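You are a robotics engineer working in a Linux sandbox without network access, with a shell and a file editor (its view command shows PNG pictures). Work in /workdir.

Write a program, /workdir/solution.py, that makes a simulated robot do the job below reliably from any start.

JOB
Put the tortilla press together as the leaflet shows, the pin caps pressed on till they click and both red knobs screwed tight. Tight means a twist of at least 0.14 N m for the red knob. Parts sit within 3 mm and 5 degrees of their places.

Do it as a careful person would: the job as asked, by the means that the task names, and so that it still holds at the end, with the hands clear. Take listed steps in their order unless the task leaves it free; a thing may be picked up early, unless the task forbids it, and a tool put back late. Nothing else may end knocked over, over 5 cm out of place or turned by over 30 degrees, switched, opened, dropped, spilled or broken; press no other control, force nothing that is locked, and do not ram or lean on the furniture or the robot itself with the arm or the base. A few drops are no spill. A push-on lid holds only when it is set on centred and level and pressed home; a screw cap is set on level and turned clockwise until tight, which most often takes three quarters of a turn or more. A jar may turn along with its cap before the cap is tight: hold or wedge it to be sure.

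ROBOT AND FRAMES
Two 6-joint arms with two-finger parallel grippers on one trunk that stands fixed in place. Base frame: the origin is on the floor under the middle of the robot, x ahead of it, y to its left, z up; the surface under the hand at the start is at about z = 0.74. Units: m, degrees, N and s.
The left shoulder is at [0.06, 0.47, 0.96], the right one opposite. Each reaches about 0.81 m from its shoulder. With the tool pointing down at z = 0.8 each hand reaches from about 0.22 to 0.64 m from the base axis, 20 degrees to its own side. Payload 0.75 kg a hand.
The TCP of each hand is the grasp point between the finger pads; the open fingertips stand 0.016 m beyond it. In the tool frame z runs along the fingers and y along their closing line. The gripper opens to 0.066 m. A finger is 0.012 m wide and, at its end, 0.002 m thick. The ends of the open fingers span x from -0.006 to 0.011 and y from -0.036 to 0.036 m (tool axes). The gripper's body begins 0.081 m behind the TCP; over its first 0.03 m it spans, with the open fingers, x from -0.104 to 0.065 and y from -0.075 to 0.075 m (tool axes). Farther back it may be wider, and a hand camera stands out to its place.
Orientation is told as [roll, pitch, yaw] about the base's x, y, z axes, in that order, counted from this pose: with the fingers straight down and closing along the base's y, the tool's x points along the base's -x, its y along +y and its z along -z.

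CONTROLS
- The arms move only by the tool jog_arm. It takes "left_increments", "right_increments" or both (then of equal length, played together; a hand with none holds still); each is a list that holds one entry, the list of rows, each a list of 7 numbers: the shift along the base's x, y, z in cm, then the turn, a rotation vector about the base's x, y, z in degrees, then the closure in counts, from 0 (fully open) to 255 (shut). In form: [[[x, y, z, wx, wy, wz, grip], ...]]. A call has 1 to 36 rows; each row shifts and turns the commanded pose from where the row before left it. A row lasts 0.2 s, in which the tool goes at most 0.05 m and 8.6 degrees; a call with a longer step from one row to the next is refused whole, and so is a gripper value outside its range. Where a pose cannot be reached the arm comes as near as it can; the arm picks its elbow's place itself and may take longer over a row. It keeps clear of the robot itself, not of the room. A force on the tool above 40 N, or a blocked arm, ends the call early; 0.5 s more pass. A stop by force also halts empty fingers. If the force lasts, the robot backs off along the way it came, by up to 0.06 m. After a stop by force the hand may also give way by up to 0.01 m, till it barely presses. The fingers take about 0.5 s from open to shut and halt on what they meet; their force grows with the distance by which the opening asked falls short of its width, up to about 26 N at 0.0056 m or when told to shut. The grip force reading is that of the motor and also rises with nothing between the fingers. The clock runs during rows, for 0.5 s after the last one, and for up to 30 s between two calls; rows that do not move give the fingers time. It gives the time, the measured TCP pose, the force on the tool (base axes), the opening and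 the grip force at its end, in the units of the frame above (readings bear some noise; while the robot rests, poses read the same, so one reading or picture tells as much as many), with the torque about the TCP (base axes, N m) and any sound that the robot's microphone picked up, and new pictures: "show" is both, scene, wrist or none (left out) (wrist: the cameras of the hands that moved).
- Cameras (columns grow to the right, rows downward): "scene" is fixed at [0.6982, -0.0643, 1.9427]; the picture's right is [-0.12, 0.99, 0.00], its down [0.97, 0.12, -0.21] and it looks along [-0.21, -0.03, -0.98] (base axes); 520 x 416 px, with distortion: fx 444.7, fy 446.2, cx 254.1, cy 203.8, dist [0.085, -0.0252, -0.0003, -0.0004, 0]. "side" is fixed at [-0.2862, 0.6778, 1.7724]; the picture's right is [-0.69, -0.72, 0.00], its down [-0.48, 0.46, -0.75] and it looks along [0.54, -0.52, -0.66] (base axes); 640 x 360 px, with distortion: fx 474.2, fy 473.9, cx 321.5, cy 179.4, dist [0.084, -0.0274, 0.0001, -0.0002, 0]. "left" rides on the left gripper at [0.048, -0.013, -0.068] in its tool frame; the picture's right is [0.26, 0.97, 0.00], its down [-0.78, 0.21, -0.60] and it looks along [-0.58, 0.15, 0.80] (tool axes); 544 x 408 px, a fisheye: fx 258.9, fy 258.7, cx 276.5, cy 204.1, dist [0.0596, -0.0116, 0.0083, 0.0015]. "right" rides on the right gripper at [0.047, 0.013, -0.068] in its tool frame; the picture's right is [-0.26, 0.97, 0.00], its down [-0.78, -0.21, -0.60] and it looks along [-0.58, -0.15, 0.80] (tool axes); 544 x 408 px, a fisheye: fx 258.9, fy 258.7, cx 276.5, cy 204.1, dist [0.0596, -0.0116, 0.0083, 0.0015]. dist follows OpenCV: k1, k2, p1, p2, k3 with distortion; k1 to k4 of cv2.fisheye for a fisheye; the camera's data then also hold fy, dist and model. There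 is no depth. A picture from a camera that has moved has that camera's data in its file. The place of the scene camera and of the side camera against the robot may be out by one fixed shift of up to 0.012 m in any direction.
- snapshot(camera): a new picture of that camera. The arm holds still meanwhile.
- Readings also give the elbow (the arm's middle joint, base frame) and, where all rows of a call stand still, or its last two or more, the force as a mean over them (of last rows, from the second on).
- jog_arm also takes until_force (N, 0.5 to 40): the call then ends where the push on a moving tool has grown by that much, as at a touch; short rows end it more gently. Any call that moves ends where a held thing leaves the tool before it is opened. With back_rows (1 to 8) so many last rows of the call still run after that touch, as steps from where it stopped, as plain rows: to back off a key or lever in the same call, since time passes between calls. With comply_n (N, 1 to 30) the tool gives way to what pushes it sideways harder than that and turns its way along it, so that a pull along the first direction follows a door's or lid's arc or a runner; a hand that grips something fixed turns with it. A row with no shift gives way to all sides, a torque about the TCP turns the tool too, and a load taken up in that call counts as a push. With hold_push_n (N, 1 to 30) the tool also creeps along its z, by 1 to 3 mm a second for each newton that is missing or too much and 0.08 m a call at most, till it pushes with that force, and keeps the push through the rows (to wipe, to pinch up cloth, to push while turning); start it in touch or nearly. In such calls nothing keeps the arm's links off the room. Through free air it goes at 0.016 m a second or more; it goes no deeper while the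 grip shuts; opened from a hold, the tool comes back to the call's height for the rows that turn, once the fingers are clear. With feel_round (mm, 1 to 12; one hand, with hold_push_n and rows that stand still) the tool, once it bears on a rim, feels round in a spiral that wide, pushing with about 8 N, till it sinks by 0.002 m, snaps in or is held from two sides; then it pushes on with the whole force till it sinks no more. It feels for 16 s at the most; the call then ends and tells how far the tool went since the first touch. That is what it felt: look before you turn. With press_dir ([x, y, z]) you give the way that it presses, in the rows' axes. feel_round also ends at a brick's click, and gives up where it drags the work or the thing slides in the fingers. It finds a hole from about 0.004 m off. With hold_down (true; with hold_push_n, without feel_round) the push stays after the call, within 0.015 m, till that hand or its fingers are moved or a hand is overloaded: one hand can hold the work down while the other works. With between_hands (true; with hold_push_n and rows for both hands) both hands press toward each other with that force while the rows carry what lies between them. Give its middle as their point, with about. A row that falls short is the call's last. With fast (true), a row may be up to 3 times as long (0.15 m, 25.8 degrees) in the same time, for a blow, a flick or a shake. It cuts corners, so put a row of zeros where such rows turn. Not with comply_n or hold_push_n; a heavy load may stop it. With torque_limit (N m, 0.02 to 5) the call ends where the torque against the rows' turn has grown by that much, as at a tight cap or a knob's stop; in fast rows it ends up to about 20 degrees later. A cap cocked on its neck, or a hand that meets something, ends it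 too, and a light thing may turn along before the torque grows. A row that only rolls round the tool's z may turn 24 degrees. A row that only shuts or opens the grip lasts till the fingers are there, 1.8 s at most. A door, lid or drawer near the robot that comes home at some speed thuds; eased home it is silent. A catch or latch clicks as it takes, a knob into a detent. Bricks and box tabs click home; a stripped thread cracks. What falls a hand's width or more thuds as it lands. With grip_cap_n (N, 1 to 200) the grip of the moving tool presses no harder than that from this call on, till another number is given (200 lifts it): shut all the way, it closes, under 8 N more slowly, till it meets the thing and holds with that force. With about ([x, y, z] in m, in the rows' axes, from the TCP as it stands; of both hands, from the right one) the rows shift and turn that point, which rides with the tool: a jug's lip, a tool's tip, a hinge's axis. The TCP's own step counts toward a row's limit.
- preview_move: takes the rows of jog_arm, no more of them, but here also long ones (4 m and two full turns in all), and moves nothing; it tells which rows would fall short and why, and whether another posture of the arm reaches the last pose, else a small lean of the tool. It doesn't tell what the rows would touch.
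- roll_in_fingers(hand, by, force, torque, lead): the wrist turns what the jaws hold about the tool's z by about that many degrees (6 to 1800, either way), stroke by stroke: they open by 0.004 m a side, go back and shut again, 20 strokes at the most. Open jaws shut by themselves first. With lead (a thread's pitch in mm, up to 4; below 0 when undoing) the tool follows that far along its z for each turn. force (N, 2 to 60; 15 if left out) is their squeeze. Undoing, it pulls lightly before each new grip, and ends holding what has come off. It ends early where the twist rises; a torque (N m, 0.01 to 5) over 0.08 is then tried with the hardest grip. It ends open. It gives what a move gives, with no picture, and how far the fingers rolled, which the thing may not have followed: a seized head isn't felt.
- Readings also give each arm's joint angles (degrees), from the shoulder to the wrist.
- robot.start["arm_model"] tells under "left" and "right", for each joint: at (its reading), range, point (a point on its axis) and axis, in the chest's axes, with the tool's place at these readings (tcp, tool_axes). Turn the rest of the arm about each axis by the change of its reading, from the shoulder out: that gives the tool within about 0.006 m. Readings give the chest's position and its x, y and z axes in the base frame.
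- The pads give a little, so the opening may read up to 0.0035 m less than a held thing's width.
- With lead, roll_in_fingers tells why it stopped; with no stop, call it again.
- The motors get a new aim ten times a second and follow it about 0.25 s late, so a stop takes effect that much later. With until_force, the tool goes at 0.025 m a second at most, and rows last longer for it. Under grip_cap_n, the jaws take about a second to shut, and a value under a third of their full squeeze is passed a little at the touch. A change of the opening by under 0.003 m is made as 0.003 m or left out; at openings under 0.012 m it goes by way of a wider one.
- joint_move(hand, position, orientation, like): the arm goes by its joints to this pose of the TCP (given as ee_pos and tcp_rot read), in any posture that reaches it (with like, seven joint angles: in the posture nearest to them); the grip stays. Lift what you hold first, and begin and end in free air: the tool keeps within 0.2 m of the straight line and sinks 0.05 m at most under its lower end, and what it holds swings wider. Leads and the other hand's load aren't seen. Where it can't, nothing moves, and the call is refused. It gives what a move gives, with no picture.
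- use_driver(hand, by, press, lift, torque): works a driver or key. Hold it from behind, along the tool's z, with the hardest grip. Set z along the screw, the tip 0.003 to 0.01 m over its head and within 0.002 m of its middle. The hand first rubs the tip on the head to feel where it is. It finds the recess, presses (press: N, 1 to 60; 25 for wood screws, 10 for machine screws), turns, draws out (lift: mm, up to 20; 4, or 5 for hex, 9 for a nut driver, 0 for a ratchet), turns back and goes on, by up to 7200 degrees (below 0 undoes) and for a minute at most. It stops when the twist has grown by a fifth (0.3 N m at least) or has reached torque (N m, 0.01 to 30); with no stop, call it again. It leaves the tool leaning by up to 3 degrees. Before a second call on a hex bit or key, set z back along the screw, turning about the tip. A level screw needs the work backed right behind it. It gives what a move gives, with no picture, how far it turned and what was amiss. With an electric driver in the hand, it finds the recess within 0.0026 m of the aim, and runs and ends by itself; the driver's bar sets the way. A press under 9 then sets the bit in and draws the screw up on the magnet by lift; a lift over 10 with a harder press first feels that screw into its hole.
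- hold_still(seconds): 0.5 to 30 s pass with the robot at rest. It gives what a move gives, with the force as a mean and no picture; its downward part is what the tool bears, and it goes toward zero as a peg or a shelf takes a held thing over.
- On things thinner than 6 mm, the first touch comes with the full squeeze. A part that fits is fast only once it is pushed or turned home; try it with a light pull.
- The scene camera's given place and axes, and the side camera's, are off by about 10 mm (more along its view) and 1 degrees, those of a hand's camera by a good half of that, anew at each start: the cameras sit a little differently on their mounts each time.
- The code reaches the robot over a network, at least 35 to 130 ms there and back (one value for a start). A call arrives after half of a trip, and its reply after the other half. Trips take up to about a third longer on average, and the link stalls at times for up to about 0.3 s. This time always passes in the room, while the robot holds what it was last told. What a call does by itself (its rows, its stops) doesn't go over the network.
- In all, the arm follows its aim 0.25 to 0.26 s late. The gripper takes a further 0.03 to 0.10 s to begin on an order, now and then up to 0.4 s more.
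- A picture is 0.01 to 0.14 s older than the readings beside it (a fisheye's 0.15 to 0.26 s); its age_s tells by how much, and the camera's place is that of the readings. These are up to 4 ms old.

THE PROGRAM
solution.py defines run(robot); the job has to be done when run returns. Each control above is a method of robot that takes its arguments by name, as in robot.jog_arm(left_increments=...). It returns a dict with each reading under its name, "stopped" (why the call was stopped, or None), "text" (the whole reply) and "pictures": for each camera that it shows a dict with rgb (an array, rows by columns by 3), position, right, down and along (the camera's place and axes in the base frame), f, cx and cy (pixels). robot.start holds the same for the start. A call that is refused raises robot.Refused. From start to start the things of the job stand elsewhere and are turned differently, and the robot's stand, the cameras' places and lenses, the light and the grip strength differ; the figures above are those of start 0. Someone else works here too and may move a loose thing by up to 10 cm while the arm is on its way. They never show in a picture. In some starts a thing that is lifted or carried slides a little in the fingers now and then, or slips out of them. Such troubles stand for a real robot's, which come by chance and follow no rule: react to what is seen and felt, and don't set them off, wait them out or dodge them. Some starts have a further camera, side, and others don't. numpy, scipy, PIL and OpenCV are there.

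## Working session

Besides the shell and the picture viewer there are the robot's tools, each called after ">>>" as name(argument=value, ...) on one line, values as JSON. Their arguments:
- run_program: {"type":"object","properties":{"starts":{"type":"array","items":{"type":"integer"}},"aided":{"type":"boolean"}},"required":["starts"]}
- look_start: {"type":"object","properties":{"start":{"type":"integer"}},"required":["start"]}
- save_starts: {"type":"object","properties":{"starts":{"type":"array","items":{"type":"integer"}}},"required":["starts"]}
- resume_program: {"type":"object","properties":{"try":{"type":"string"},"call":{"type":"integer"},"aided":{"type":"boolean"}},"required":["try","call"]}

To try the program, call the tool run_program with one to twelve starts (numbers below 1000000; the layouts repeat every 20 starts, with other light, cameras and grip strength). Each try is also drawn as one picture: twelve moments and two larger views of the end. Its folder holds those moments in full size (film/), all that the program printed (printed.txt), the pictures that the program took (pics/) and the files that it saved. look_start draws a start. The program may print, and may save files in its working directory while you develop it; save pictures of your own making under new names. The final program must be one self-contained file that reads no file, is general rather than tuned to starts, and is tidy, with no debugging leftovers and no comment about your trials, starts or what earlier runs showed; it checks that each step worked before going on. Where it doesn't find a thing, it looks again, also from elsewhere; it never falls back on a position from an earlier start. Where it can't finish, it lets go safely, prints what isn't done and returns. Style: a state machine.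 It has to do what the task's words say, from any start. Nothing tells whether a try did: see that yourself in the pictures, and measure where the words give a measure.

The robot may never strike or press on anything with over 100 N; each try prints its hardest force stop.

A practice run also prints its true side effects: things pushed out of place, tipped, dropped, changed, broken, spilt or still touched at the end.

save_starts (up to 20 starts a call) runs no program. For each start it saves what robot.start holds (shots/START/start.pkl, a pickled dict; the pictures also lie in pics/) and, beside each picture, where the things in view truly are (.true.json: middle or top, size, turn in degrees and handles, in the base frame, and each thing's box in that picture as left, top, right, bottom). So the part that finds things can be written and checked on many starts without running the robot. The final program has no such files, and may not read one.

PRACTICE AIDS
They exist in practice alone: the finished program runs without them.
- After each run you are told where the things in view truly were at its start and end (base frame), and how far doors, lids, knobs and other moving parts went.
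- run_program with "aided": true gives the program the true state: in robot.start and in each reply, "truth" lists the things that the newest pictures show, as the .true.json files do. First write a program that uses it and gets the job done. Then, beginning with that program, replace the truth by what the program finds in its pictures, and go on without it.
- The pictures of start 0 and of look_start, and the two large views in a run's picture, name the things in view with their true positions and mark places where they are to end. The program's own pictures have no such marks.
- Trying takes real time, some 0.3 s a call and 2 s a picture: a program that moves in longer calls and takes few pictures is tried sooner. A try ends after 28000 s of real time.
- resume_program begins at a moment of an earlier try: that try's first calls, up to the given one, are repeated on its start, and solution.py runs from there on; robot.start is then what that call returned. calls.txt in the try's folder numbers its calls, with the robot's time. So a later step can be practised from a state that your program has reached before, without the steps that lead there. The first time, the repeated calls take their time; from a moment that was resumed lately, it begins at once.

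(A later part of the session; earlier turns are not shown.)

```bash
cd /workdir; wc -l src/*.py; cat ed.py; cat src/b_shapes.py
```

```text
   171 src/a_geom.py
   204 src/b_shapes.py
   271 src/c_vision.py
   277 src/d_world.py
    89 src/dev_log.py
   215 src/e_search.py
   322 src/f_motion.py
   318 src/g_plan.py
   194 src/h_skills.py
   280 src/i_mount.py
   292 src/j_job.py
  2633 total
def sub(f,a,b,n=1):
    f='/workdir/src/'+f;s=open(f).read(); assert s.count(a)>=1,(f,a); assert n==0 or s.count(a)==1,('many',f,a); open(f,'w').write(s.replace(a,b))
def cut(f,a,b,new):
    """replace from the start of a up to (not including) b"""
    f='/workdir/src/'+f;s=open(f).read();i=s.index(a);j=s.index(b,i+1) if b else len(s);open(f,'w').write(s[:i]+new+s[j:])
# ---------------------------------------------------------------- shapes of the parts, in mm

WOOD, RED, GREEN, PAPER, OTHER, CLOTH = range(6)


def prism(outline, low, high, axis=2):
    return np.vstack([np.insert(np.array(outline, float), axis, h, axis=1) for h in (low, high)])


def block(low, high):
    return np.array(list(itertools.product(*zip(low, high))), float)


def outline(left, right, low, high, below=0.0, above=0.0):
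    """A rectangle with its lower and upper corners cut off."""
    lower = [(left, low + below), (left + below, low), (right - below, low), (right, low + below)]
    upper = [(right, high - above), (right - above, high), (left + above, high), (left, high - above)]
    return np.array(lower[:4 if below else 1] + ([] if below else lower[3:]) + (upper if above else upper[1:3]))


def board(profile, half_width, bevel=1.0):
    """A profile in the x-z plane, drawn out along y, with bevelled edges."""
    along = unit(np.roll(profile, -1, 0) - profile)
    inward = np.c_[-along[:, 1], along[:, 0]]
    before = np.roll(inward, 1, 0)
    inner = profile + bevel * (inward + before) / (1 + np.sum(inward * before, 1, keepdims=True))
    return np.vstack([prism(profile, bevel - half_width, half_width - bevel, 1),
                      prism(inner, -half_width, half_width, 1)])


def lathe(profile, axis, centre=(0, 0, 0), sides=24):
    """A solid of (position, radius) pairs around one axis."""
    a = (np.arange(sides) + 0.5) * 2 * math.pi / sides
    return np.vstack([np.insert(r * np.c_[np.cos(a), np.sin(a)], axis, h, axis=1) for h, r in profile]) + centre


def spread(count):
    return (np.arange(count) * 0.618034 + 0.3) % 1


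class Shape:
    """A union of convex pieces, with samples of its edges and of its surface."""

    def __init__(self, pieces, material=None, holes=(), boxes=None, step=1.0, skin=90):
        self.material, self.holes, self.step = material, holes, step / 1000
        self.pieces = [v / 1000 for v, _ in pieces]
        self.colours = [c for _, c in pieces]
        hulls = [ConvexHull(v) for v in self.pieces]
        self.planes = [h.equations[np.unique(h.equations.round(5), axis=0, return_index=True)[1]] for h in hulls]
        self.balls = np.array([self.ball(v) for v in self.pieces])
        self.bound = self.ball(np.vstack(self.pieces))
        spans = np.array(boxes) / 1000 if boxes else np.array([(v.min(0), v.max(0)) for v in self.pieces])
        self.boxes = [(s.mean(0), (s[1] - s[0]) / 2) for s in spans]
        self.boxed = boxes is not None or all(len(p) < 20 for p in self.planes) and material != "paper"
        if material:
            self.sample_edges(hulls, holes)
            self.sample_skin(hulls, skin)
            self.points = np.vstack([self.skin, self.P[self.rank < 150 / len(self.P)]])

    @staticmethod
    def ball(points):
        centre = (points.min(0) + points.max(0)) / 2
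        return np.r_[centre, norm(points - centre, axis=1).max()]

    def sample_edges(self, hulls, holes):
        rows = []
        for hull, colour in zip(hulls, self.colours):
            normals = hull.equations[:, :3]
            for i, k in itertools.product(range(len(normals)), range(3)):
                j = hull.neighbors[i, k]
                if j > i and normals[i] @ normals[j] < 0.9999:
                    a, b = hull.points[np.delete(hull.simplices[i], k)]
                    n = max(1, round(norm(b - a) / self.step))
                    same = np.r_[unit(b - a), normals[i], normals[j], colour]
                    rows.append(np.c_[np.linspace(a, b, 2 * n + 1)[1::2], np.tile(same, (n, 1))])
        E = np.vstack(rows)
        for one, two in ((slice(6, 9), slice(9, 12)), (slice(9, 12), slice(6, 9))):
            n1, n2 = E[:, one], E[:, two]
            onward = unit(n2 - n1 * np.sum(n1 * n2, 1, keepdims=True))
            E = E[~self.inside(E[:, :3] + 2e-4 * onward - 2e-5 * n1) & ~self.inside(E[:, :3] + 2e-4 * n1 - 2e-5 * onward)]
        solid = len(E)
        for centre, normal, radius, colour in holes:
            ring = unit(lathe([(0, 1)], int(np.argmax(np.abs(normal))), sides=round(6.28e-3 * radius / self.step)))
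            same = np.tile(np.r_[normal, normal, colour], (len(ring), 1))
            E = np.vstack([E, np.c_[(centre + ring * radius) / 1000, np.cross(normal, ring), same]])
        self.P, self.T, self.A, self.B = E[:, :3], E[:, 3:6], E[:, 6:9], E[:, 9:12]
        self.colour, self.rank = E[:, 12].astype(int), spread(len(E))
        self.mark = (np.arange(len(E)) >= solid) | (self.colour == OTHER)
        self.smooth = (np.sum(self.A * self.B, 1) > 0.8) & (np.arange(len(E)) < solid)

    def sample_skin(self, hulls, count):
        faces = np.vstack([h.points[h.simplices] for h in hulls])
        normals = np.vstack([h.equations[:, :3] for h in hulls])
        colours = np.concatenate([[c] * len(h.simplices) for h, c in zip(hulls, self.colours)])
        area = norm(np.cross(faces[:, 1] - faces[:, 0], faces[:, 2] - faces[:, 0]), axis=1) / 2
        rng = np.random.default_rng(0)
        pick = rng.choice(len(area), 20 * count, p=area / area.sum())
        points = np.einsum("ij,ijk->ik", rng.dirichlet(np.ones(3), len(pick)), faces[pick])
        outer = ~self.inside(points + 1e-4 * normals[pick])
        points, pick = points[outer], pick[outer]
        both, chosen, gap = np.c_[points, normals[pick] * 0.15 * self.bound[3]], [], np.inf
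        for _ in range(count):
            chosen.append(np.argmax(gap))
            gap = np.minimum(gap, norm(both - both[chosen[-1]], axis=1))
        owner = np.argmin(norm(both[:, None] - both[chosen], axis=2), 1)
        share = np.bincount(owner, minlength=count) * area.sum() / len(outer)
        self.skin, self.skin_colour = points[chosen], colours[pick[chosen]]
        self.skin_area = normals[pick[chosen]] * share[:, None]

    def inside(self, points):
        return np.any([(points @ p[:, :3].T + p[:, 3]).max(1) < 0 for p in self.planes], 0)

    def distance(self, points):
        """Signed distance of points from the shape, on the safe side."""
        if not self.boxed:
            return np.min([(points @ p[:, :3].T + p[:, 3]).max(1) for p in self.planes], 0)
        gaps = [np.abs(points - centre) - half for centre, half in self.boxes]
        return np.min([norm(np.maximum(g, 0), axis=1) + np.minimum(g.max(1), 0) for g in gaps], 0)

    def cast(self, origin, rays):
        """Distance along each unit ray to the shape; infinite where it misses."""
        found = np.full(len(rays), np.inf)
        to = self.balls[:, :3] - origin
        ahead = rays @ to.T
        near = (np.sum(to * to, 1) - np.maximum(ahead, 0) ** 2 < self.balls[:, 3] ** 2)
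        for k in np.flatnonzero(near.any(0)):
            planes, which = self.planes[k], np.flatnonzero(near[:, k])
            slope = rays[which] @ planes[:, :3].T
            t = -(planes[:, :3] @ origin + planes[:, 3]) / np.where(np.abs(slope) < 1e-12, 1e-12, slope)
            enter, leave = np.where(slope < 0, t, 0).max(1), np.where(slope < 0, np.inf, t).min(1)
            found[which] = np.minimum(found[which], np.where(np.maximum(enter, 0) < leave, enter, np.inf))
        return found


SLOT_X, SLOT_Y, BASE_TOP = 109.7, 26.5, 32.0
PLATE_STUD, LEVER_STUD = (-55.5, -58, 14), (120, 0, 26)


def base_shape():
    pieces, inner = [], 94.7
    for low, high, half, flare in ((0, 12, 10.6, 2), (12, BASE_TOP, 6.5, 3)):
        pieces.append(block((-inner, -90, low), (inner, 90, high)))
        a, b = SLOT_Y - half, SLOT_Y + half
        tongue = [(inner, a), (124, a), (130, a - flare), (inner, -a), (124, -a), (130, flare - a)]
        cheek = [(inner, b), (124, b), (130, b + flare), (130, 81.5), (121.5, 90), (inner, 90)]
        pieces += [prism(np.array(tongue) * (sx, 1), low, high) for sx in (1, -1)]
        pieces += [prism(np.array(cheek) * s, low, high) for s in itertools.product((1, -1), repeat=2)]
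    boxes = [((-inner, -90, 0), (inner, 90, BASE_TOP))]
    boxes += [((-130, a, 0), (130, b, BASE_TOP)) for a, b in ((-90, -33), (-20, 20), (33, 90))]
    return Shape([(v, WOOD) for v in pieces], "base", boxes=boxes, step=2, skin=220)


def bores(x, z, half_width):
    return [(np.array([x, s * half_width, z]), s * Y, 7.0, WOOD) for s in (1, -1)]


def stud(at):
    return lathe([(0, 2.7), (11.3, 2.7)], 2, at, 12), OTHER


def upright_shape(height):
    pieces = [board(outline(-15, 15, 0, 10), 10), board(outline(-15, 15, 10, 34), 6),
              board(outline(-15, 15, 34, height, above=7), 10)]
    return Shape([(v, WOOD) for v in pieces], "pale", bores(0, height - 18, 10), skin=140,
                 boxes=[((-15, -10, 0), (15, 10, height))])


def plate_shape():
    slab = prism(outline(-85, 85, -85, 85, 8, 8), 0, 14)
    rib = board(np.array([(-68, 14), (85, 14), (85, 46), (-62, 46), (-68, 40)], float), 15, 0.01)
    tongue = board(np.array([(85, 18), (119, 18), (125, 24), (125, 40), (119, 46), (85, 46)], float), 15, 0.01)
    return Shape([(slab, WOOD), (rib, WOOD), (tongue, WOOD), stud(PLATE_STUD)], "plate", bores(110, 32, 15),
                 boxes=[(v.min(0), v.max(0)) for v in (slab, rib, tongue, stud(PLATE_STUD)[0])], step=1.5, skin=260)


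OCTAGON = 11 / math.cos(math.pi / 8)
KNOB_PROFILE = [(0, 8.7), (20.3, 16.4), (29.8, 15.4), (36, 10.3)]
SHAPES = {
    "leaflet": Shape([(prism([(-97, 0), (55, 265), (97, 0)], -210, 210, 1), PAPER)], "paper", step=4, skin=200),
    "base": base_shape(),
    "plate": plate_shape(),
    "lever": Shape([(board(outline(-140.5, 140.5, 0, 26, 5, 5), 15), WOOD), stud(LEVER_STUD)], "pale",
                   bores(-126, 13, 15), step=1.5, skin=200),
    "rest": Shape([(block((-37.5, -55, 0), (37.5, 55, 16)), WOOD)], "rest", step=2,
                  boxes=[((-37.5, -55, 0), (37.5, 55, 22))]),
    "tall": upright_shape(110),
    "short": upright_shape(82),
    "pin": Shape([(lathe([(-6, 11), (6, 11)], 0), GREEN), (lathe([(6, 5), (90.5, 5), (93, 3)], 0), WOOD)], "pale"),
    "cap": Shape([(lathe([(-9, OCTAGON), (9, OCTAGON)], 0, sides=8), GREEN)], "green",
                 [(np.array([-9, 0, 0]), -X, 7.0, GREEN)], step=0.7, skin=70),
    "knob": Shape([(lathe(KNOB_PROFILE, 2), RED)], "red", skin=70),
}

FINGER = [np.vstack([block((-0.5, 0.3, 18.5), (7.5, 2.7, 19)), block((-20, 4, -33), (19.5, 22.5, -32.5)),
                     block((-26, 7, -55), (18, 27, -49))]),
          lathe([(7, 10.5), (27, 10.5)], 1, (17.5, 0, -50.5), 12), block((-23, 7, -81), (20, 27, -55))]
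FINGERS = [Shape([(v * (1, side, 1), OTHER) for v in FINGER]) for side in (1, -1)]
PALM = Shape([(block(*span), OTHER) for span in (
    ((-22, -76, -102), (20, 76, -76)), ((-40, -28, -225), (25, 28, -100)), ((-106, -30, -138), (-40, 30, -93)),
    ((20, -26, -95), (65, 26, -68)))])
LINK = Shape([(block((-30, -30, -25), (30, 30, 325)), OTHER)])
STAND = Shape([(block((-400, -700, 690), (177, 700, 833)), OTHER)])
```

```bash
cd /workdir; cat src/i_mount.py
```

```text
# ---------------------------------------------------------------- mounting the parts

# For each kind: the shift from which it is brought in, how far out it can be left and still stay (both in mm), and the
# standard deviations (mm, degrees) by which it can move in its seat.
FITS = {
    "short": ((41, 0, 0), 45, (4, 0.3, 0.2), (0.4, 0.5, 1)),
    "tall": ((-41, 0, 0), 45, (4, 0.3, 0.2), (0.4, 0.5, 1)),
    "plate": ((0, 0, 57), 6, (3, 3, 0.2), (0.1, 0.1, 1.5)),
    "lever": ((0, 0, 40), 6, (3, 3, 0.2), (0.1, 0.1, 1.5)),
    "pin": ((0, -93, 0), 25, (2, 4, 0.4), (0.4, 0.01, 0.6)),
    "cap": ((0, 22, 0), 7, (2, 3, 0.4), (0.4, 5, 0.6)),
    "knob": ((0, 0, 22), 9, (0.3, 0.3, 2), (0.3, 0.3, 0.01)),
}
THREAD_PITCH, THREAD_TURNS = 0.001, 6
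TIGHT = 0.25


class Seat:
    """Where a part of some kind belongs: its pose in the host's frame. `lead` is the point of the part that has to
    find its way in, and `needs` are the seats that it is joined to."""

    def __init__(self, name, kind, host, place, yaw=0, lead=(0, 0, 0), sides=SIDES, needs=()):
        self.name, self.kind, self.host, self.sides, self.needs = name, kind, host, sides, needs
        self.local, self.lead = frame(np.array(place) / 1000, turn(Z, yaw)), np.array(lead) / 1000
        entry, stays, *play = FITS[kind]
        self.outward, self.depth, self.stays, self.play = unit(np.array(entry)), norm(entry) / 1000, stays / 1000, sigmas(*play)
        self.part, self.done, self.inspected = None, False, False

    def pose(self, out=0.0, host=None):
        """The part's pose when it is `out` metres from home."""
        return (self.host.pose() if host is None else host) @ shifted(self.local, self.outward * out)

    def inward(self):
        return -self.host.pose()[:3, :3] @ self.outward

    def offset(self, part, point=np.zeros(3)):
        """How far a point of the part is from its place, in the host's frame."""
        return apply(inv(self.host.pose()) @ part.pose(), point) - apply(self.local, point)

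    def out(self, part):
        return self.offset(part) @ self.outward

    def aside(self, part):
        return norm(self.offset(part) - self.out(part) * self.outward)

    def goal(self, part, out, rise=0.0):
        """The pose `out` metres from home that is turned most like the part."""
        poses = lifted(self.pose(out), rise) @ ALIKE[self.kind]
        return poses[np.argmax(np.einsum("nij,ij->n", poses[:, :3, :3], part.pose()[:3, :3]))]

    def tool(self, part, out, rise=0.0):
        """The pose of the hand that holds the part there."""
        return self.goal(part, out, rise) @ inv(part.local)

    def station(self, world, host=None):
        home, entry = (self.pose(out, host) @ ALIKE[self.kind] for out in (0.003, self.depth))
        return Station(world, self.kind, np.stack([home, entry, lifted(entry, 0.025)], 1), sides=self.sides)


class Fitter(Skills):
    """How each kind of part is mounted. Each fit_ method begins with the part in a hand, before its seat or partly
    in it, ends with the hand open and drawn back, and tells whether the part is home."""

    def post_watcher(self, arm, seat):
        """Have the other hand's camera watch the held part's way in. Returns the cameras to use."""
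        part, base = arm.held, self.base.pose()
        poses = [seat.goal(part, out) for out in (seat.depth + 0.01, seat.depth / 2, 0.0)]
        tools = [T @ inv(part.local) for T in poses]
        room = [(part.shape, T) for T in poses]
        room += [solid for T in (*tools, backed(tools[-1], 0.05)) for solid in self.world.arm_shapes(arm.side, T)]
        targets = [apply(poses[0], seat.lead), apply(poses[1], seat.lead), apply(poses[0], seat.lead * 0.6)]
        toward = (targets[0] - base[:3, 3]) @ base[:3, 0] * base[:3, 0] + Z * 0.08
        if part.kind == "knob":
            room += [(PALM, seat.tool(part, 0.0) @ frame(R=turn(Z, a))) for a in range(0, 360, 45)]
            toward = Z * 0.3 - Y * arm.sign
        return SIDES if self.watch(targets, toward, [self.other(arm)], extra=room) else [arm.side]

    def line_up(self, arm, seat, cameras, rise=0.0):
        """Bring the held part to where its way in begins, unless it is in already."""
        part = arm.held
        if seat.part is not part:
            self.align(arm, lambda: seat.goal(part, seat.depth + 0.004, 0.008), cameras, 0.003, needed=[seat.host], tries=2)
            self.align(arm, lambda: seat.goal(part, seat.depth, rise), cameras, 0.001, seat.lead)

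    def feed(self, arm, seat, cameras, engaged, until, force, most, step, rise=0.0):
        """Push the held part along its way in till it is `until` from home; where it sticks, push harder.
        It is guided once it is nearer than `engaged`."""
        part, lift = arm.held, 0.0
        while seat.out(part) > until + 0.0007 and force <= most:
            out = seat.out(part)
            T, lead = seat.tool(part, max(out - step, until - 0.0005), rise + lift), apply(part.local, seat.lead)
            if out - step > engaged:
                arm.line(T, 0.004)
            else:
                arm.push(T, seat.inward() * force, lead)
                lift = np.clip(lift + 0.6 * (rise - seat.offset(part, seat.lead)[2]), -0.0015, 0.0015)
                self.world.loosen(self.base, sigmas((0.7, 0.7, 0), (0, 0, 0.2)))
            self.check_hold(arm)
            self.look(*cameras)
            note("feed %.1f" % force, dev_pose(seat, part), self.base.pose()[:2, 3] * 1000)  #D
            if out - seat.out(part) < 0.35 * min(step, out - until + 0.002):
                force += 0.5

    def set_down(self, arm, seat, out, force):
        """Lower the held part till it is `out` above its seat or sinks no more."""
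        part = arm.held
        for extra in (0, 1.5, 3):
            before = seat.out(part)
            arm.push(seat.tool(part, out), -Z * (force + extra))
            note("down", dev_pose(seat, part))  #D
            if seat.out(part) < out + 0.0008 or extra and before - seat.out(part) < 0.0002:
                break

    def seated_pose(self, seat, part):
        """The held part's pose in the host's frame, as far as the seat leaves it free to differ from home."""
        offset = twist_to(seat.goal(part, 0.0), part.pose()).reshape(2, 3) @ seat.host.pose()[:3, :3]
        return nudged(seat.local, offset.ravel() * (seat.play > sigmas(1, 1.2)))

    def leave(self, arm, seat, force=0.0):
        """Let go of the held part in its seat, still pushing it home with this force."""
        seat.part = part = arm.held
        self.release(arm, seat.host, self.seated_pose(seat, part), seat.play * 0.5 + sigmas(0.2, 0), seat.play, seat.inward() * force)
        self.sight(arm, part)
        note("left", part.kind, dev_pose(seat, part))  #D

    def fit_upright(self, arm, seat):
        part = arm.held
        self.line_up(arm, seat, [arm.side], rise=0.0008)
        self.feed(arm, seat, [arm.side], 0.03, 0.0, 0.8, 1.9, 0.004, 0.0007)
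        self.leave(arm, seat, 0.7)
        return seat.out(part) < 0.0015

    def fit_bar(self, arm, seat):
        """The plate or the lever: lowered between two uprights so that its hole lines up with theirs."""
        part, cameras = arm.held, self.post_watcher(arm, seat)
        self.line_up(arm, seat, cameras)
        for out in (0.036, 0.027, 0.015):
            if seat.out(part) > out:
                arm.line(seat.tool(part, out), 0.004)
                self.look(*cameras)
                note("lower", dev_pose(seat, part))  #D
        self.align(arm, lambda: seat.goal(part, 0.004), cameras, 0.0009, seat.lead)
        self.set_down(arm, seat, 0.0, 1.5)
        self.leave(arm, seat)
        self.look(*cameras)
        note("left", part.kind, dev_pose(seat, part))  #D
        return max(norm(seat.offset(part, seat.lead)), norm(seat.offset(part))) < 0.0022

    def fit_pin(self, arm, seat):
        pin, cameras = arm.held, self.post_watcher(arm, seat)
        self.line_up(arm, seat, cameras)
        self.feed(arm, seat, cameras, 0.08, 0.002, 0.5, 4, 0.006)
        if seat.out(pin) > seat.stays:
            for joined in seat.needs:
                joined.inspected = False
            raise Trouble(f"the {seat.name} won't go through")
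        self.leave(arm, seat, 0.7)
        return seat.out(pin) < 0.008

    def fit_cap(self, arm, seat):
        """The other hand takes the pin by its head, and the hands press toward each other till the cap clicks."""
        cap, helper, (pin_seat,) = arm.held, self.other(arm), seat.needs
        pin = pin_seat.part
        self.grab(helper, pin, *self.planner.hold(pin, [helper.side])[1:])
        self.feed(helper, pin_seat, [helper.side], 1.0, 0.0008, 0.5, 1.1, 0.006)
        self.line_up(arm, seat, SIDES)
        self.feed(arm, seat, SIDES, 0.01, 0.003, 0.5, 1.1, 0.005)
        if seat.out(cap) + pin_seat.out(pin) > 0.009:
            raise Trouble(f"the {seat.name} doesn't go over its pin")
        axis, bias = seat.inward(), -0.08 * Z - 0.02 * np.sign(seat.local[0, 3]) * self.base.pose()[:3, 0]
        anchor, track = pin_seat.tool(pin, pin_seat.out(pin)), seat.tool(cap, seat.out(cap))

        def press(force):
            closed = ((arm.pose() - track) - (helper.pose() - anchor))[:3, 3] @ axis
            self.rig.push({arm: (shifted(track, axis * closed), (bias + axis) * force), helper: (anchor, (bias - axis) * force)})
            note("press %.1f" % force, dev_pose(seat, cap), dev_pose(pin_seat, pin), self.rig.reply["left_force"], self.rig.reply["right_force"])  #D

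        self.rig.heard = ""
        for force in (3, 6, 9, 11, 13, 15, 17, 19, 21, 23):
            press(force)
            if self.rig.heard:
                break
        clicked = bool(self.rig.heard)
        for share in (0.65, 0.3, 0.0):
            press(force * share)
        self.world.loosen(self.base, sigmas((2.5, 2.5, 0), (0, 0, 0.8)))
        self.look(*SIDES)
        note("eased", dev_pose(seat, cap), dev_pose(pin_seat, pin), self.base.pose()[:2, 3] * 1000)  #D
        if not clicked:
            press(-4.0)
            clicked = seat.out(cap) + pin_seat.out(pin) < 0.003
            if not clicked:
                raise Trouble(f"the {seat.name} won't click on")
            press(0.0)
        seat.done = True
        self.leave(arm, seat)
        self.leave(helper, pin_seat)
        return True

    def fit_knob(self, arm, seat):
        knob, cameras = arm.held, self.post_watcher(arm, seat)
        self.line_up(arm, seat, cameras)
        if seat.part is not knob:
            self.align(arm, lambda: seat.goal(knob, 0.015), cameras, 0.001)
            for out in (0.009, 0.006):
                self.set_down(arm, seat, out, 1.0)
            self.look(*cameras)
            note("knob", dev_pose(seat, knob))  #D
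            if seat.out(knob) > seat.stays:
                raise Trouble(f"the {seat.name} doesn't go over its stud")
        turns_left = THREAD_TURNS * (seat.part is not knob)
        self.world.put(knob, seat.host, self.seated_pose(seat, knob), seat.play, seat.play)
        seat.part, arm.held = knob, None
        tight = self.screw(arm, seat, turns_left * 360)
        hinge = seat.needs[0].needs[0].inward()
        for _ in range(2):
            arm.push(self.over_stud(arm, seat), hinge * 2.2)
        self.let_go(arm, 0.044, hinge * 0.5)
        for part in self.world.parts:
            if part.parent in (self.base, seat.host):
                self.world.loosen(part, part.play * 0.4)
        self.look(*cameras)
        note("left knob", tight, dev_pose(seat, knob), dev_pose(seat.needs[0], seat.host))  #D
        return tight

    def over_stud(self, arm, seat):
        """The upright pose of the hand round the knob, with the knob's host where it belongs."""
        T = swung(arm.pose(), arm.pose()[:3, 2], -Z, np.zeros(3))
        return frame(apply(seat.needs[0].pose(), seat.local[:3, 3]) + Z * (seat.out(seat.part) + 0.037), T[:3, :3])

    def stroke(self, arm, seat, opening):
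        """The angles of the last joint between which the open hand can turn round the knob."""
        angles, q = np.arange(-155, 156, 5), arm.solve(self.over_stud(arm, seat))
        postures = np.c_[np.tile(q[:5], (len(angles), 1)), np.radians(angles)]
        gaps = Obstacles(self.world, arm.side, [seat.part]).of_arm(postures, opening)
        clear = gaps >= min(0.003, np.percentile(gaps, 35))
        here = np.argmin(np.abs(angles - math.degrees(q[5])) + 1000 * ~clear)
        blocked = np.r_[-1, np.flatnonzero(~clear), len(angles)]
        first, last = angles[blocked[blocked < here].max() + 1], angles[blocked[blocked > here].min() - 1]
        if not clear[here] or last - first < 30:
            raise Trouble(f"there is no room to turn the {seat.name}")
        return first, last

    def screw(self, arm, seat, slack):
        """Turn the knob, stroke by stroke, till it is tight. It should run freely for about `slack` degrees."""
        knob, opening, turned_by, idle = seat.part, 0.041, 0.0, [0.05] * 3
        first, last = self.stroke(arm, seat, opening)
        note("stroke", first, last)  #D
        while turned_by < (THREAD_TURNS + 3) * 360:
            arm.relax()
            arm.grip(opening)
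            arm.roll(arm.solve(self.over_stud(arm, seat)), first, free=True)
            arm.settle(self.over_stud(arm, seat), 0.001, tries=3)
            arm.grip(0.0, most=20)
            if arm.width() < 0.028:
                raise Trouble(f"the {seat.name} isn't between the fingers")
            angle = first
            while angle < last:
                step = min(last - angle, 38 if turned_by < slack - 450 else 11)
                angle, turned_by = angle + step, turned_by + step
                knob.local = shifted(knob.local, -Z * min(THREAD_PITCH * step / 360, max(seat.out(knob), 0)))
                arm.roll(arm.solve(self.over_stud(arm, seat)), angle, -Z * 2)
                idle.append(arm.twist())
                if arm.twist() > np.median(idle) + 0.1 and self.tighten(arm, seat, np.median(idle)):
                    note("tight after", turned_by)  #D
                    return True
            note("stroke done", turned_by, np.round(idle[-6:], 2), (apply(inv(seat.pose()), arm.pose()[:3, 3]) * 1000).round(1))  #D
        return False

    def tighten(self, arm, seat, idle):
        """Turn on in small steps with the full grip. Tells whether the twist rose far enough."""
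        arm.grip(0.0)
        twists = [arm.twist() - idle]
        while max(twists) < TIGHT and len(twists) < (9 if twists[-1] > 0.1 else 3):
            arm.roll(arm.solve(self.over_stud(arm, seat)), math.degrees(arm.posture()[5]) + 3 + 7 * twists[-1], -Z * 2)
            twists.append(arm.twist() - idle)
        note("tighten", np.round(twists, 2), "idle %.2f" % idle)  #D
        return max(twists) > 0.8 * TIGHT
```

```bash
cd /workdir; cat src/f_motion.py
```

```text
# ---------------------------------------------------------------- moving the arms

FULL_OPENING = 0.066
CONTACT = np.array([0.002, 0.0, 0.010])
WALL_X, WALL_Y = 0.93, -0.625


class Trouble(Exception):
    """A step didn't work; the state machine takes stock and tries again."""


def finger_points():
    points = []
    for z in (16, 11, 5, -2, -10, -19, -29, -40, -50, -62, -75):
        back = 16 - z
        low, high = max(-3 - 0.36 * back, -27), min(7.5 + 0.25 * back, 21) + 7 * (-56 < z < -38)
        points += itertools.product(np.linspace(low, high, 3), (0.07 * max(-z, 0), min(2.3 + 0.4 * back, 27)), [z])
    return np.array(points) / 1000


FINGER_POINTS = finger_points()
BODY_BALLS = np.array([(x, y, -89, 18) for x in (-9, 7) for y in range(-63, 64, 18)]
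                      + [(-8, 0, z, 36) for z in range(-115, -210, -30)]
                      + [(x, y, -81, 18) for x in (32, 51) for y in (-12, 12)]
                      + [(x, y, z, 24) for x, z in ((-88, -113), (-82, -124), (-55, -122)) for y in (-12, 12)]) / 1000


def gripper_balls(opening):
    fingers = np.vstack([(FINGER_POINTS + Y * opening / 2) * (1, side, 1) for side in (1, -1)])
    return np.vstack([np.c_[fingers, np.zeros(len(fingers))], BODY_BALLS])


def carried(T, points):
    """Points in each of an array of frames."""
    return points @ T[..., :3, :3].swapaxes(-1, -2) + T[..., None, :3, 3]


class Obstacles:
    """Everything that one arm has to keep clear of."""

    def __init__(self, world, side, ignore=(), other_arm=True, extra=(), only=None):
        self.chain, other, self.walled = world.chains[side], SIDES[side == "left"], only is None
        hands = [world.hands[s] for s in ([side] if other_arm else SIDES)]
        parts = [only] if only else [p for p in world.parts if p.known and p.parent not in hands and p not in ignore]
        self.solids = [(p.shape, p.pose()) for p in parts] + list(extra) + world.arm_shapes(other) * other_arm
        self.solids += [(STAND, np.eye(4))] * self.walled

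    def of_points(self, points, radii=0.0, table=True):
        """Least clearance, up to 5 cm, in each row of an array of points."""
        gap = np.full(points.shape[:2], 0.09)
        if self.walled:
            gap = np.minimum(np.minimum(WALL_X - points[..., 0], points[..., 1] - WALL_Y), gap)
        if table:
            gap = np.minimum(gap, points[..., 2] - TABLE)
        low, high = points.min((0, 1)), points.max((0, 1))
        for shape, T in self.solids:
            centre, reach = apply(T, shape.bound[:3]), shape.bound[3] + 0.07
            if norm(centre - np.clip(centre, low, high)) < reach:
                apart = points - centre
                near = np.einsum("nmk,nmk->nm", apart, apart) < reach ** 2
                gap[near] = np.minimum(gap[near], shape.distance((points[near] - T[:3, 3]) @ T[:3, :3]))
        return np.minimum((gap - radii).min(1), 0.05)

    def of_arm(self, q, opening, load=None, table=True):
        """Clearance of the arm in each of the postures, with the points of a load in the tool's frame."""
        T, elbow, wrist = self.chain.links(q)
        balls = gripper_balls(opening)
        if load is not None:
            balls = np.vstack([balls, np.c_[load, np.zeros(len(load))]])
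        forearm = wrist[:, None] + np.linspace(0.12, 1, 7)[:, None] * (elbow - wrist)[:, None]
        radii = np.r_[balls[:, 3], [0.036] * 6, 0.06]
        return self.of_points(np.hstack([carried(T, balls[:, :3]), forearm]), radii, table)


def eased(count):
    return (1 - np.cos(np.linspace(0, math.pi, count + 1)[1:])) / 2


class Arm:
    """Moves one arm in joint space, making up for the sag and the friction of its joints."""

    def __init__(self, rig, side):
        self.rig, self.world, self.side = rig, rig.world, side
        self.chain, self.node, self.flange = (d[side] for d in (rig.world.chains, rig.world.hands, rig.world.flanges))
        self.sign = 1 if side == "left" else -1
        self.opening, self.held = FULL_OPENING, None
        self.home = frame((0.28, 0.4 * self.sign, 0.99), tool_axes(-10 * self.sign, 10))
        self.restart()

    def restart(self, aim=None):
        """The robot has set the commanded pose anew: to this posture, or to about where the arm is."""
        self.aim, self.play, self.strain = self.flange.q if aim is None else aim, np.zeros(6), np.zeros(6)
        self.trim, self.cover = np.zeros((6, 2)), np.tile(np.diag(np.radians([0.2, 0.08]) ** 2), (6, 1, 1))
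        self.unsettle(0.5 if aim is None else 0.1)
        self.take_stock()

    def unsettle(self, degrees):
        self.cover[:, 0, 0] += np.radians(degrees) ** 2

    def droop(self, q):
        sag, band = self.chain.droop(q)
        return sag + self.trim[:, 0], np.clip(band + self.trim[:, 1], 0.4 * band, 1.7 * band)

    def take_stock(self, free=True):
        """Go on from where the arm has got to. In free air, what a moved joint falls short by tells its sag and its
        friction."""
        self.meant = self.flange.q
        sag, band = self.droop(self.meant)
        miss = self.meant - self.aim - sag + band * self.play
        for j in np.flatnonzero((np.abs(self.play) > 0.99) & free):
            h, cover = np.array([1, -self.play[j]]), self.cover[j] + np.diag(np.radians([0.03, 0.015]) ** 2)
            gain = cover @ h / (h @ cover @ h + math.radians(0.08 if j < 3 else 0.12) ** 2)
            self.trim[j] += gain * miss[j]
            self.cover[j] = cover - np.outer(gain, h @ cover)
        sag, band = self.droop(self.meant)
        self.play = np.clip((self.aim - self.meant + sag) / band, -0.98, 0.98)
        self.strain = (self.aim - self.meant + sag - band * self.play) * (not free)

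    def pose(self):
        return self.node.pose()

    def posture(self):
        return self.world.posture(self.side)

    def intended(self):
        return self.chain.pose(self.meant + self.flange.local) @ self.node.local

    def solve(self, T):
        return self.chain.solve(T @ inv(self.node.local))

    def width(self):
        return self.world.state[self.side][1]

    def load(self):
        return apply(self.held.local, self.held.shape.points) if self.held else None

    def row(self, twist=np.zeros(6)):
        closure = round(255 * (1 - min(self.opening / FULL_OPENING, 1)))
        return [float(v) for v in np.r_[twist[:3] * 100, np.degrees(twist[3:])]] + [closure]

    def rows(self, path, force=np.zeros(3), point=CONTACT):
        """Rows that lead through these postures, and wind the joints up to push with a force at a point of the tool."""
        rows, before = [], self.strain
        for q, share in zip(np.array(path) - self.flange.local, eased(min(len(path), 4)).tolist() + [1] * len(path)):
            strain = before * (1 - share)
            if np.any(force):
                strain += share * force @ self.chain.jacobian(q, apply(self.chain.pose(q), point))[:3] / self.chain.STIFFNESS
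            self.play = np.clip(self.play + (q + strain - self.meant - self.strain) / 6e-4, -1, 1)
            sag, band = self.droop(q)
            aim = q + strain - sag + band * self.play
            aim[2] = max(aim[2], self.chain.bend + 0.1)
            twist = twist_to(self.chain.pose(self.aim), self.chain.pose(aim))
            count = math.ceil(max(norm(twist[:3]) / 0.048, norm(twist[3:]) / 0.145, 1))
            rows += [self.row(twist / count)] * count
            self.cover[:, 0, 0] += math.radians(0.15) ** 2 * np.abs(q - self.meant).max()
            self.aim, self.meant, self.strain = aim, q, strain
        return rows

    def follow(self, path, free=True, **options):
        self.rig.play({self: self.rows(path)}, free, **options)

    def push(self, T, force, point=CONTACT, step=0.004):
        """Move in touch with something, pushing with this force."""
        self.rig.play({self: self.rows(self.straight(T, step), force, point)}, free=False)

    def relax(self, force=np.zeros(3)):
        """Stop pressing, but for this force, so that the hand doesn't jump when it opens."""
        if np.abs(self.strain).max() > 0.002:
            self.rig.play({self: self.rows([self.posture()] * 3, force)}, free=False)

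    def roll(self, q, degrees, force=np.zeros(3), free=False):
        """Go to the posture q, but with the last joint at this angle."""
        start = self.meant + self.flange.local
        goal = np.r_[q[:5], math.radians(degrees)]
        path = np.linspace(start, goal, math.ceil(abs(goal[5] - start[5]) / 0.135 + 0.01) + 1)[1:]
        self.rig.play({self: self.rows(path, force)}, free)

    def straight(self, T, step=0.012):
        """Postures along the straight way from where the arm is meant to be to the pose T."""
        start = self.intended()
        twist = twist_to(start, T)
        count = math.ceil(max(1.5 * norm(twist[:3]) / step, norm(twist[3:]) / (6 * step), 1))
        path = self.solve(np.array([nudged(start, twist * u) for u in eased(count)]))
        jumps = np.diff(np.vstack([self.meant + self.flange.local, path]), axis=0)
        if self.chain.margin(path).min() < -6 or np.abs(jumps).max() > 0.8:
            raise Trouble(f"the {self.side} hand can't reach along its way")
        return path

    def line(self, T, step=0.012, free=True, **options):
        self.follow(self.straight(T, step), free, **options)

    def error(self, T, point=np.zeros(3)):
        return norm(apply(T, point) - apply(self.pose(), point)) + 0.04 * norm(twist_to(self.pose(), T)[3:])

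    def settle(self, T, tolerance=0.001, point=np.zeros(3), tries=4):
        """Correct until a point in the tool's frame is where the pose T puts it."""
        for _ in range(tries):
            if self.error(T, point) < tolerance:
                break
            if self.error(T, point) > 0.03:
                raise Trouble(f"the {self.side} hand is held up")
            self.line(T)
        note("settled", self.side, _, "%.1f" % (self.error(T, point) * 1000))  #D

    def between(self, a, b):
        """Postures along the straight way in joint space, at a pace that suits the load."""
        T = self.chain.pose(np.linspace(a, b, 6))
        moves = np.array([twist_to(A, B) for A, B in zip(T, T[1:])])
        pace = 0.8 if self.held else 1.0
        size = max(norm(moves[:, :3], axis=1).max() / 0.04, norm(moves[:, 3:], axis=1).max() / 0.13) * 5
        return a + eased(math.ceil(1.4 * max(size, np.abs(b - a).max() / 0.2) / pace) + 1)[:, None] * (b - a)

    def raised(self, q, height):
        """A posture like q with the wrist at least that high, and drawn in where it wouldn't reach."""
        T = self.chain.pose(q)
        T[2, 3] = max(T[2, 3], TABLE + height)
        wrist = T[:3, 3] - T[:3, 2] * self.chain.hand - self.chain.shoulder
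        longest = math.sqrt(max(0.595 ** 2 - wrist[2] ** 2, 0.01))
        T[:2, 3] -= wrist[:2] * max(0, 1 - longest / norm(wrist[:2]))
        return np.clip(self.chain.solve(T), self.chain.LOW, self.chain.HIGH)

    def route(self, goal, opening):
        """A way in joint space that keeps clear of everything, or None."""
        start, obstacles, load = self.posture(), Obstacles(self.world, self.side), self.load()
        ends = obstacles.of_arm(np.array([start, goal]), opening, load)
        ways = [[]] + [[self.raised(start, h), self.raised(goal, h)] for h in (0.1, 0.14, 0.18, 0.22, 0.26, 0.31)]
        for _ in range(40):
            height, noise = self.world.rng.uniform(0.12, 0.32), self.world.rng.normal(size=6) * 0.3
            ways.append([self.raised(q, height) for q in (start, (start + goal) / 2 + noise, goal)])
        for margin, vias in itertools.product((0.022, 0.008), ways):
            stops = [start, *vias, goal]
            legs = [self.between(a, b) for a, b in zip(stops, stops[1:]) if np.abs(a - b).max() > 1e-3]
            path = np.vstack([[start], *legs, [goal]])
            probe = np.vstack([path, (path[1:] + path[:-1]) / 2])
            tips = self.chain.pose(probe)[:, :3, 3]
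            needed = np.min([gap - 0.001 + 0.15 * np.maximum(norm(tips - tip, axis=1) - 0.02, 0)
                             for gap, tip in zip(ends, tips[[0, len(path) - 1]])], 0)
            if np.all(obstacles.of_arm(probe, opening, load) > np.minimum(needed, margin)):
                return path[1:]
        return None

    def travel(self, T, opening=None):
        """Go to the pose T by a clear way; an empty hand takes the given opening."""
        if opening is not None and not self.held:
            self.opening = opening
        path = self.route(self.solve(T), max(self.width(), self.opening))
        if path is None:
            raise Trouble(f"no clear way for the {self.side} hand")
        self.follow(path)

    def park(self):
        if self.error(self.home) > 0.03:
            self.travel(self.home, FULL_OPENING)

    def grip(self, opening, most=200):
        self.opening = opening
        self.rig.play({self: [self.row()] * 3}, free=False, grip_cap_n=most)

    def twist(self):
        """The torque on the tool about the vertical."""
        return self.rig.reply[self.side + "_wrist_torque"][2]


class Rig:
    """The link to the robot: every call's readings and pictures go into the world."""

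    def __init__(self, robot):
        self.robot, self.world, self.reply = robot, World(robot.start), robot.start
        self.arms = {s: Arm(self, s) for s in SIDES}
        self.heard, self.in_step = "", False

    def call(self, name, **arguments):
        try:
            self.reply = getattr(self.robot, name)(**arguments)
        except self.robot.Refused as refusal:
            raise Trouble(f"the robot refused {name}: {refusal}")
        self.world.set_state(self.world.read_state(self.reply))
        self.heard += str(self.reply.get("heard") or "")
        return self.reply

    def play(self, rows, free=True, **options):
        """Play rows for one arm or both."""
        count = max(len(r) for r in rows.values())
        rows = {arm: r + [arm.row()] * (count - len(r)) for arm, r in rows.items()}
        for first in range(0, count, 36):
            batch = {arm.side + "_increments": [r[first:first + 36]] for arm, r in rows.items()}
            stopped = self.call("jog_arm", **batch, **options)["stopped"]
            if stopped:
                for arm in self.arms.values():
                    arm.restart()
                self.in_step = False
                raise Trouble(stopped)
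        for arm in rows:
            arm.take_stock(free)

    def push(self, goals):
        """Move arms in touch with something: each to its pose, pushing with its force."""
        paths = {arm: list(arm.straight(T, 0.004)) for arm, (T, _) in goals.items()}
        count = max(4, *map(len, paths.values()))
        self.play({arm: arm.rows(path + path[-1:] * (count - len(path)), goals[arm][1]) for arm, path in paths.items()}, False)

    def unfold(self):
        """Bring both arms home by their joints, which also makes their commanded poses known."""
        for arm in self.arms.values():
            angles = Rotation.from_matrix(arm.home[:3, :3] @ TOOL_DOWN).as_euler("xyz", degrees=True)
            self.call("joint_move", hand=arm.side, position=arm.home[:3, 3].tolist(), orientation=angles.tolist())
            arm.restart(None if self.reply["stopped"] else arm.chain.solve(arm.home))
        self.in_step = True

    def shoot(self, *cameras):
        """New pictures, taken with the arms at rest."""
        arms = [self.arms[c] for c in cameras if c in SIDES]
        found = {}
        if arms:
            self.play({arm: [arm.row()] for arm in arms}, free=False, show="wrist")
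            found.update(self.reply["pictures"])
        for camera in cameras:
            if camera not in found:
                found.update(self.robot.snapshot(camera=camera)["pictures"])
        return [self.world.picture(camera, found[camera]) for camera in cameras]
```

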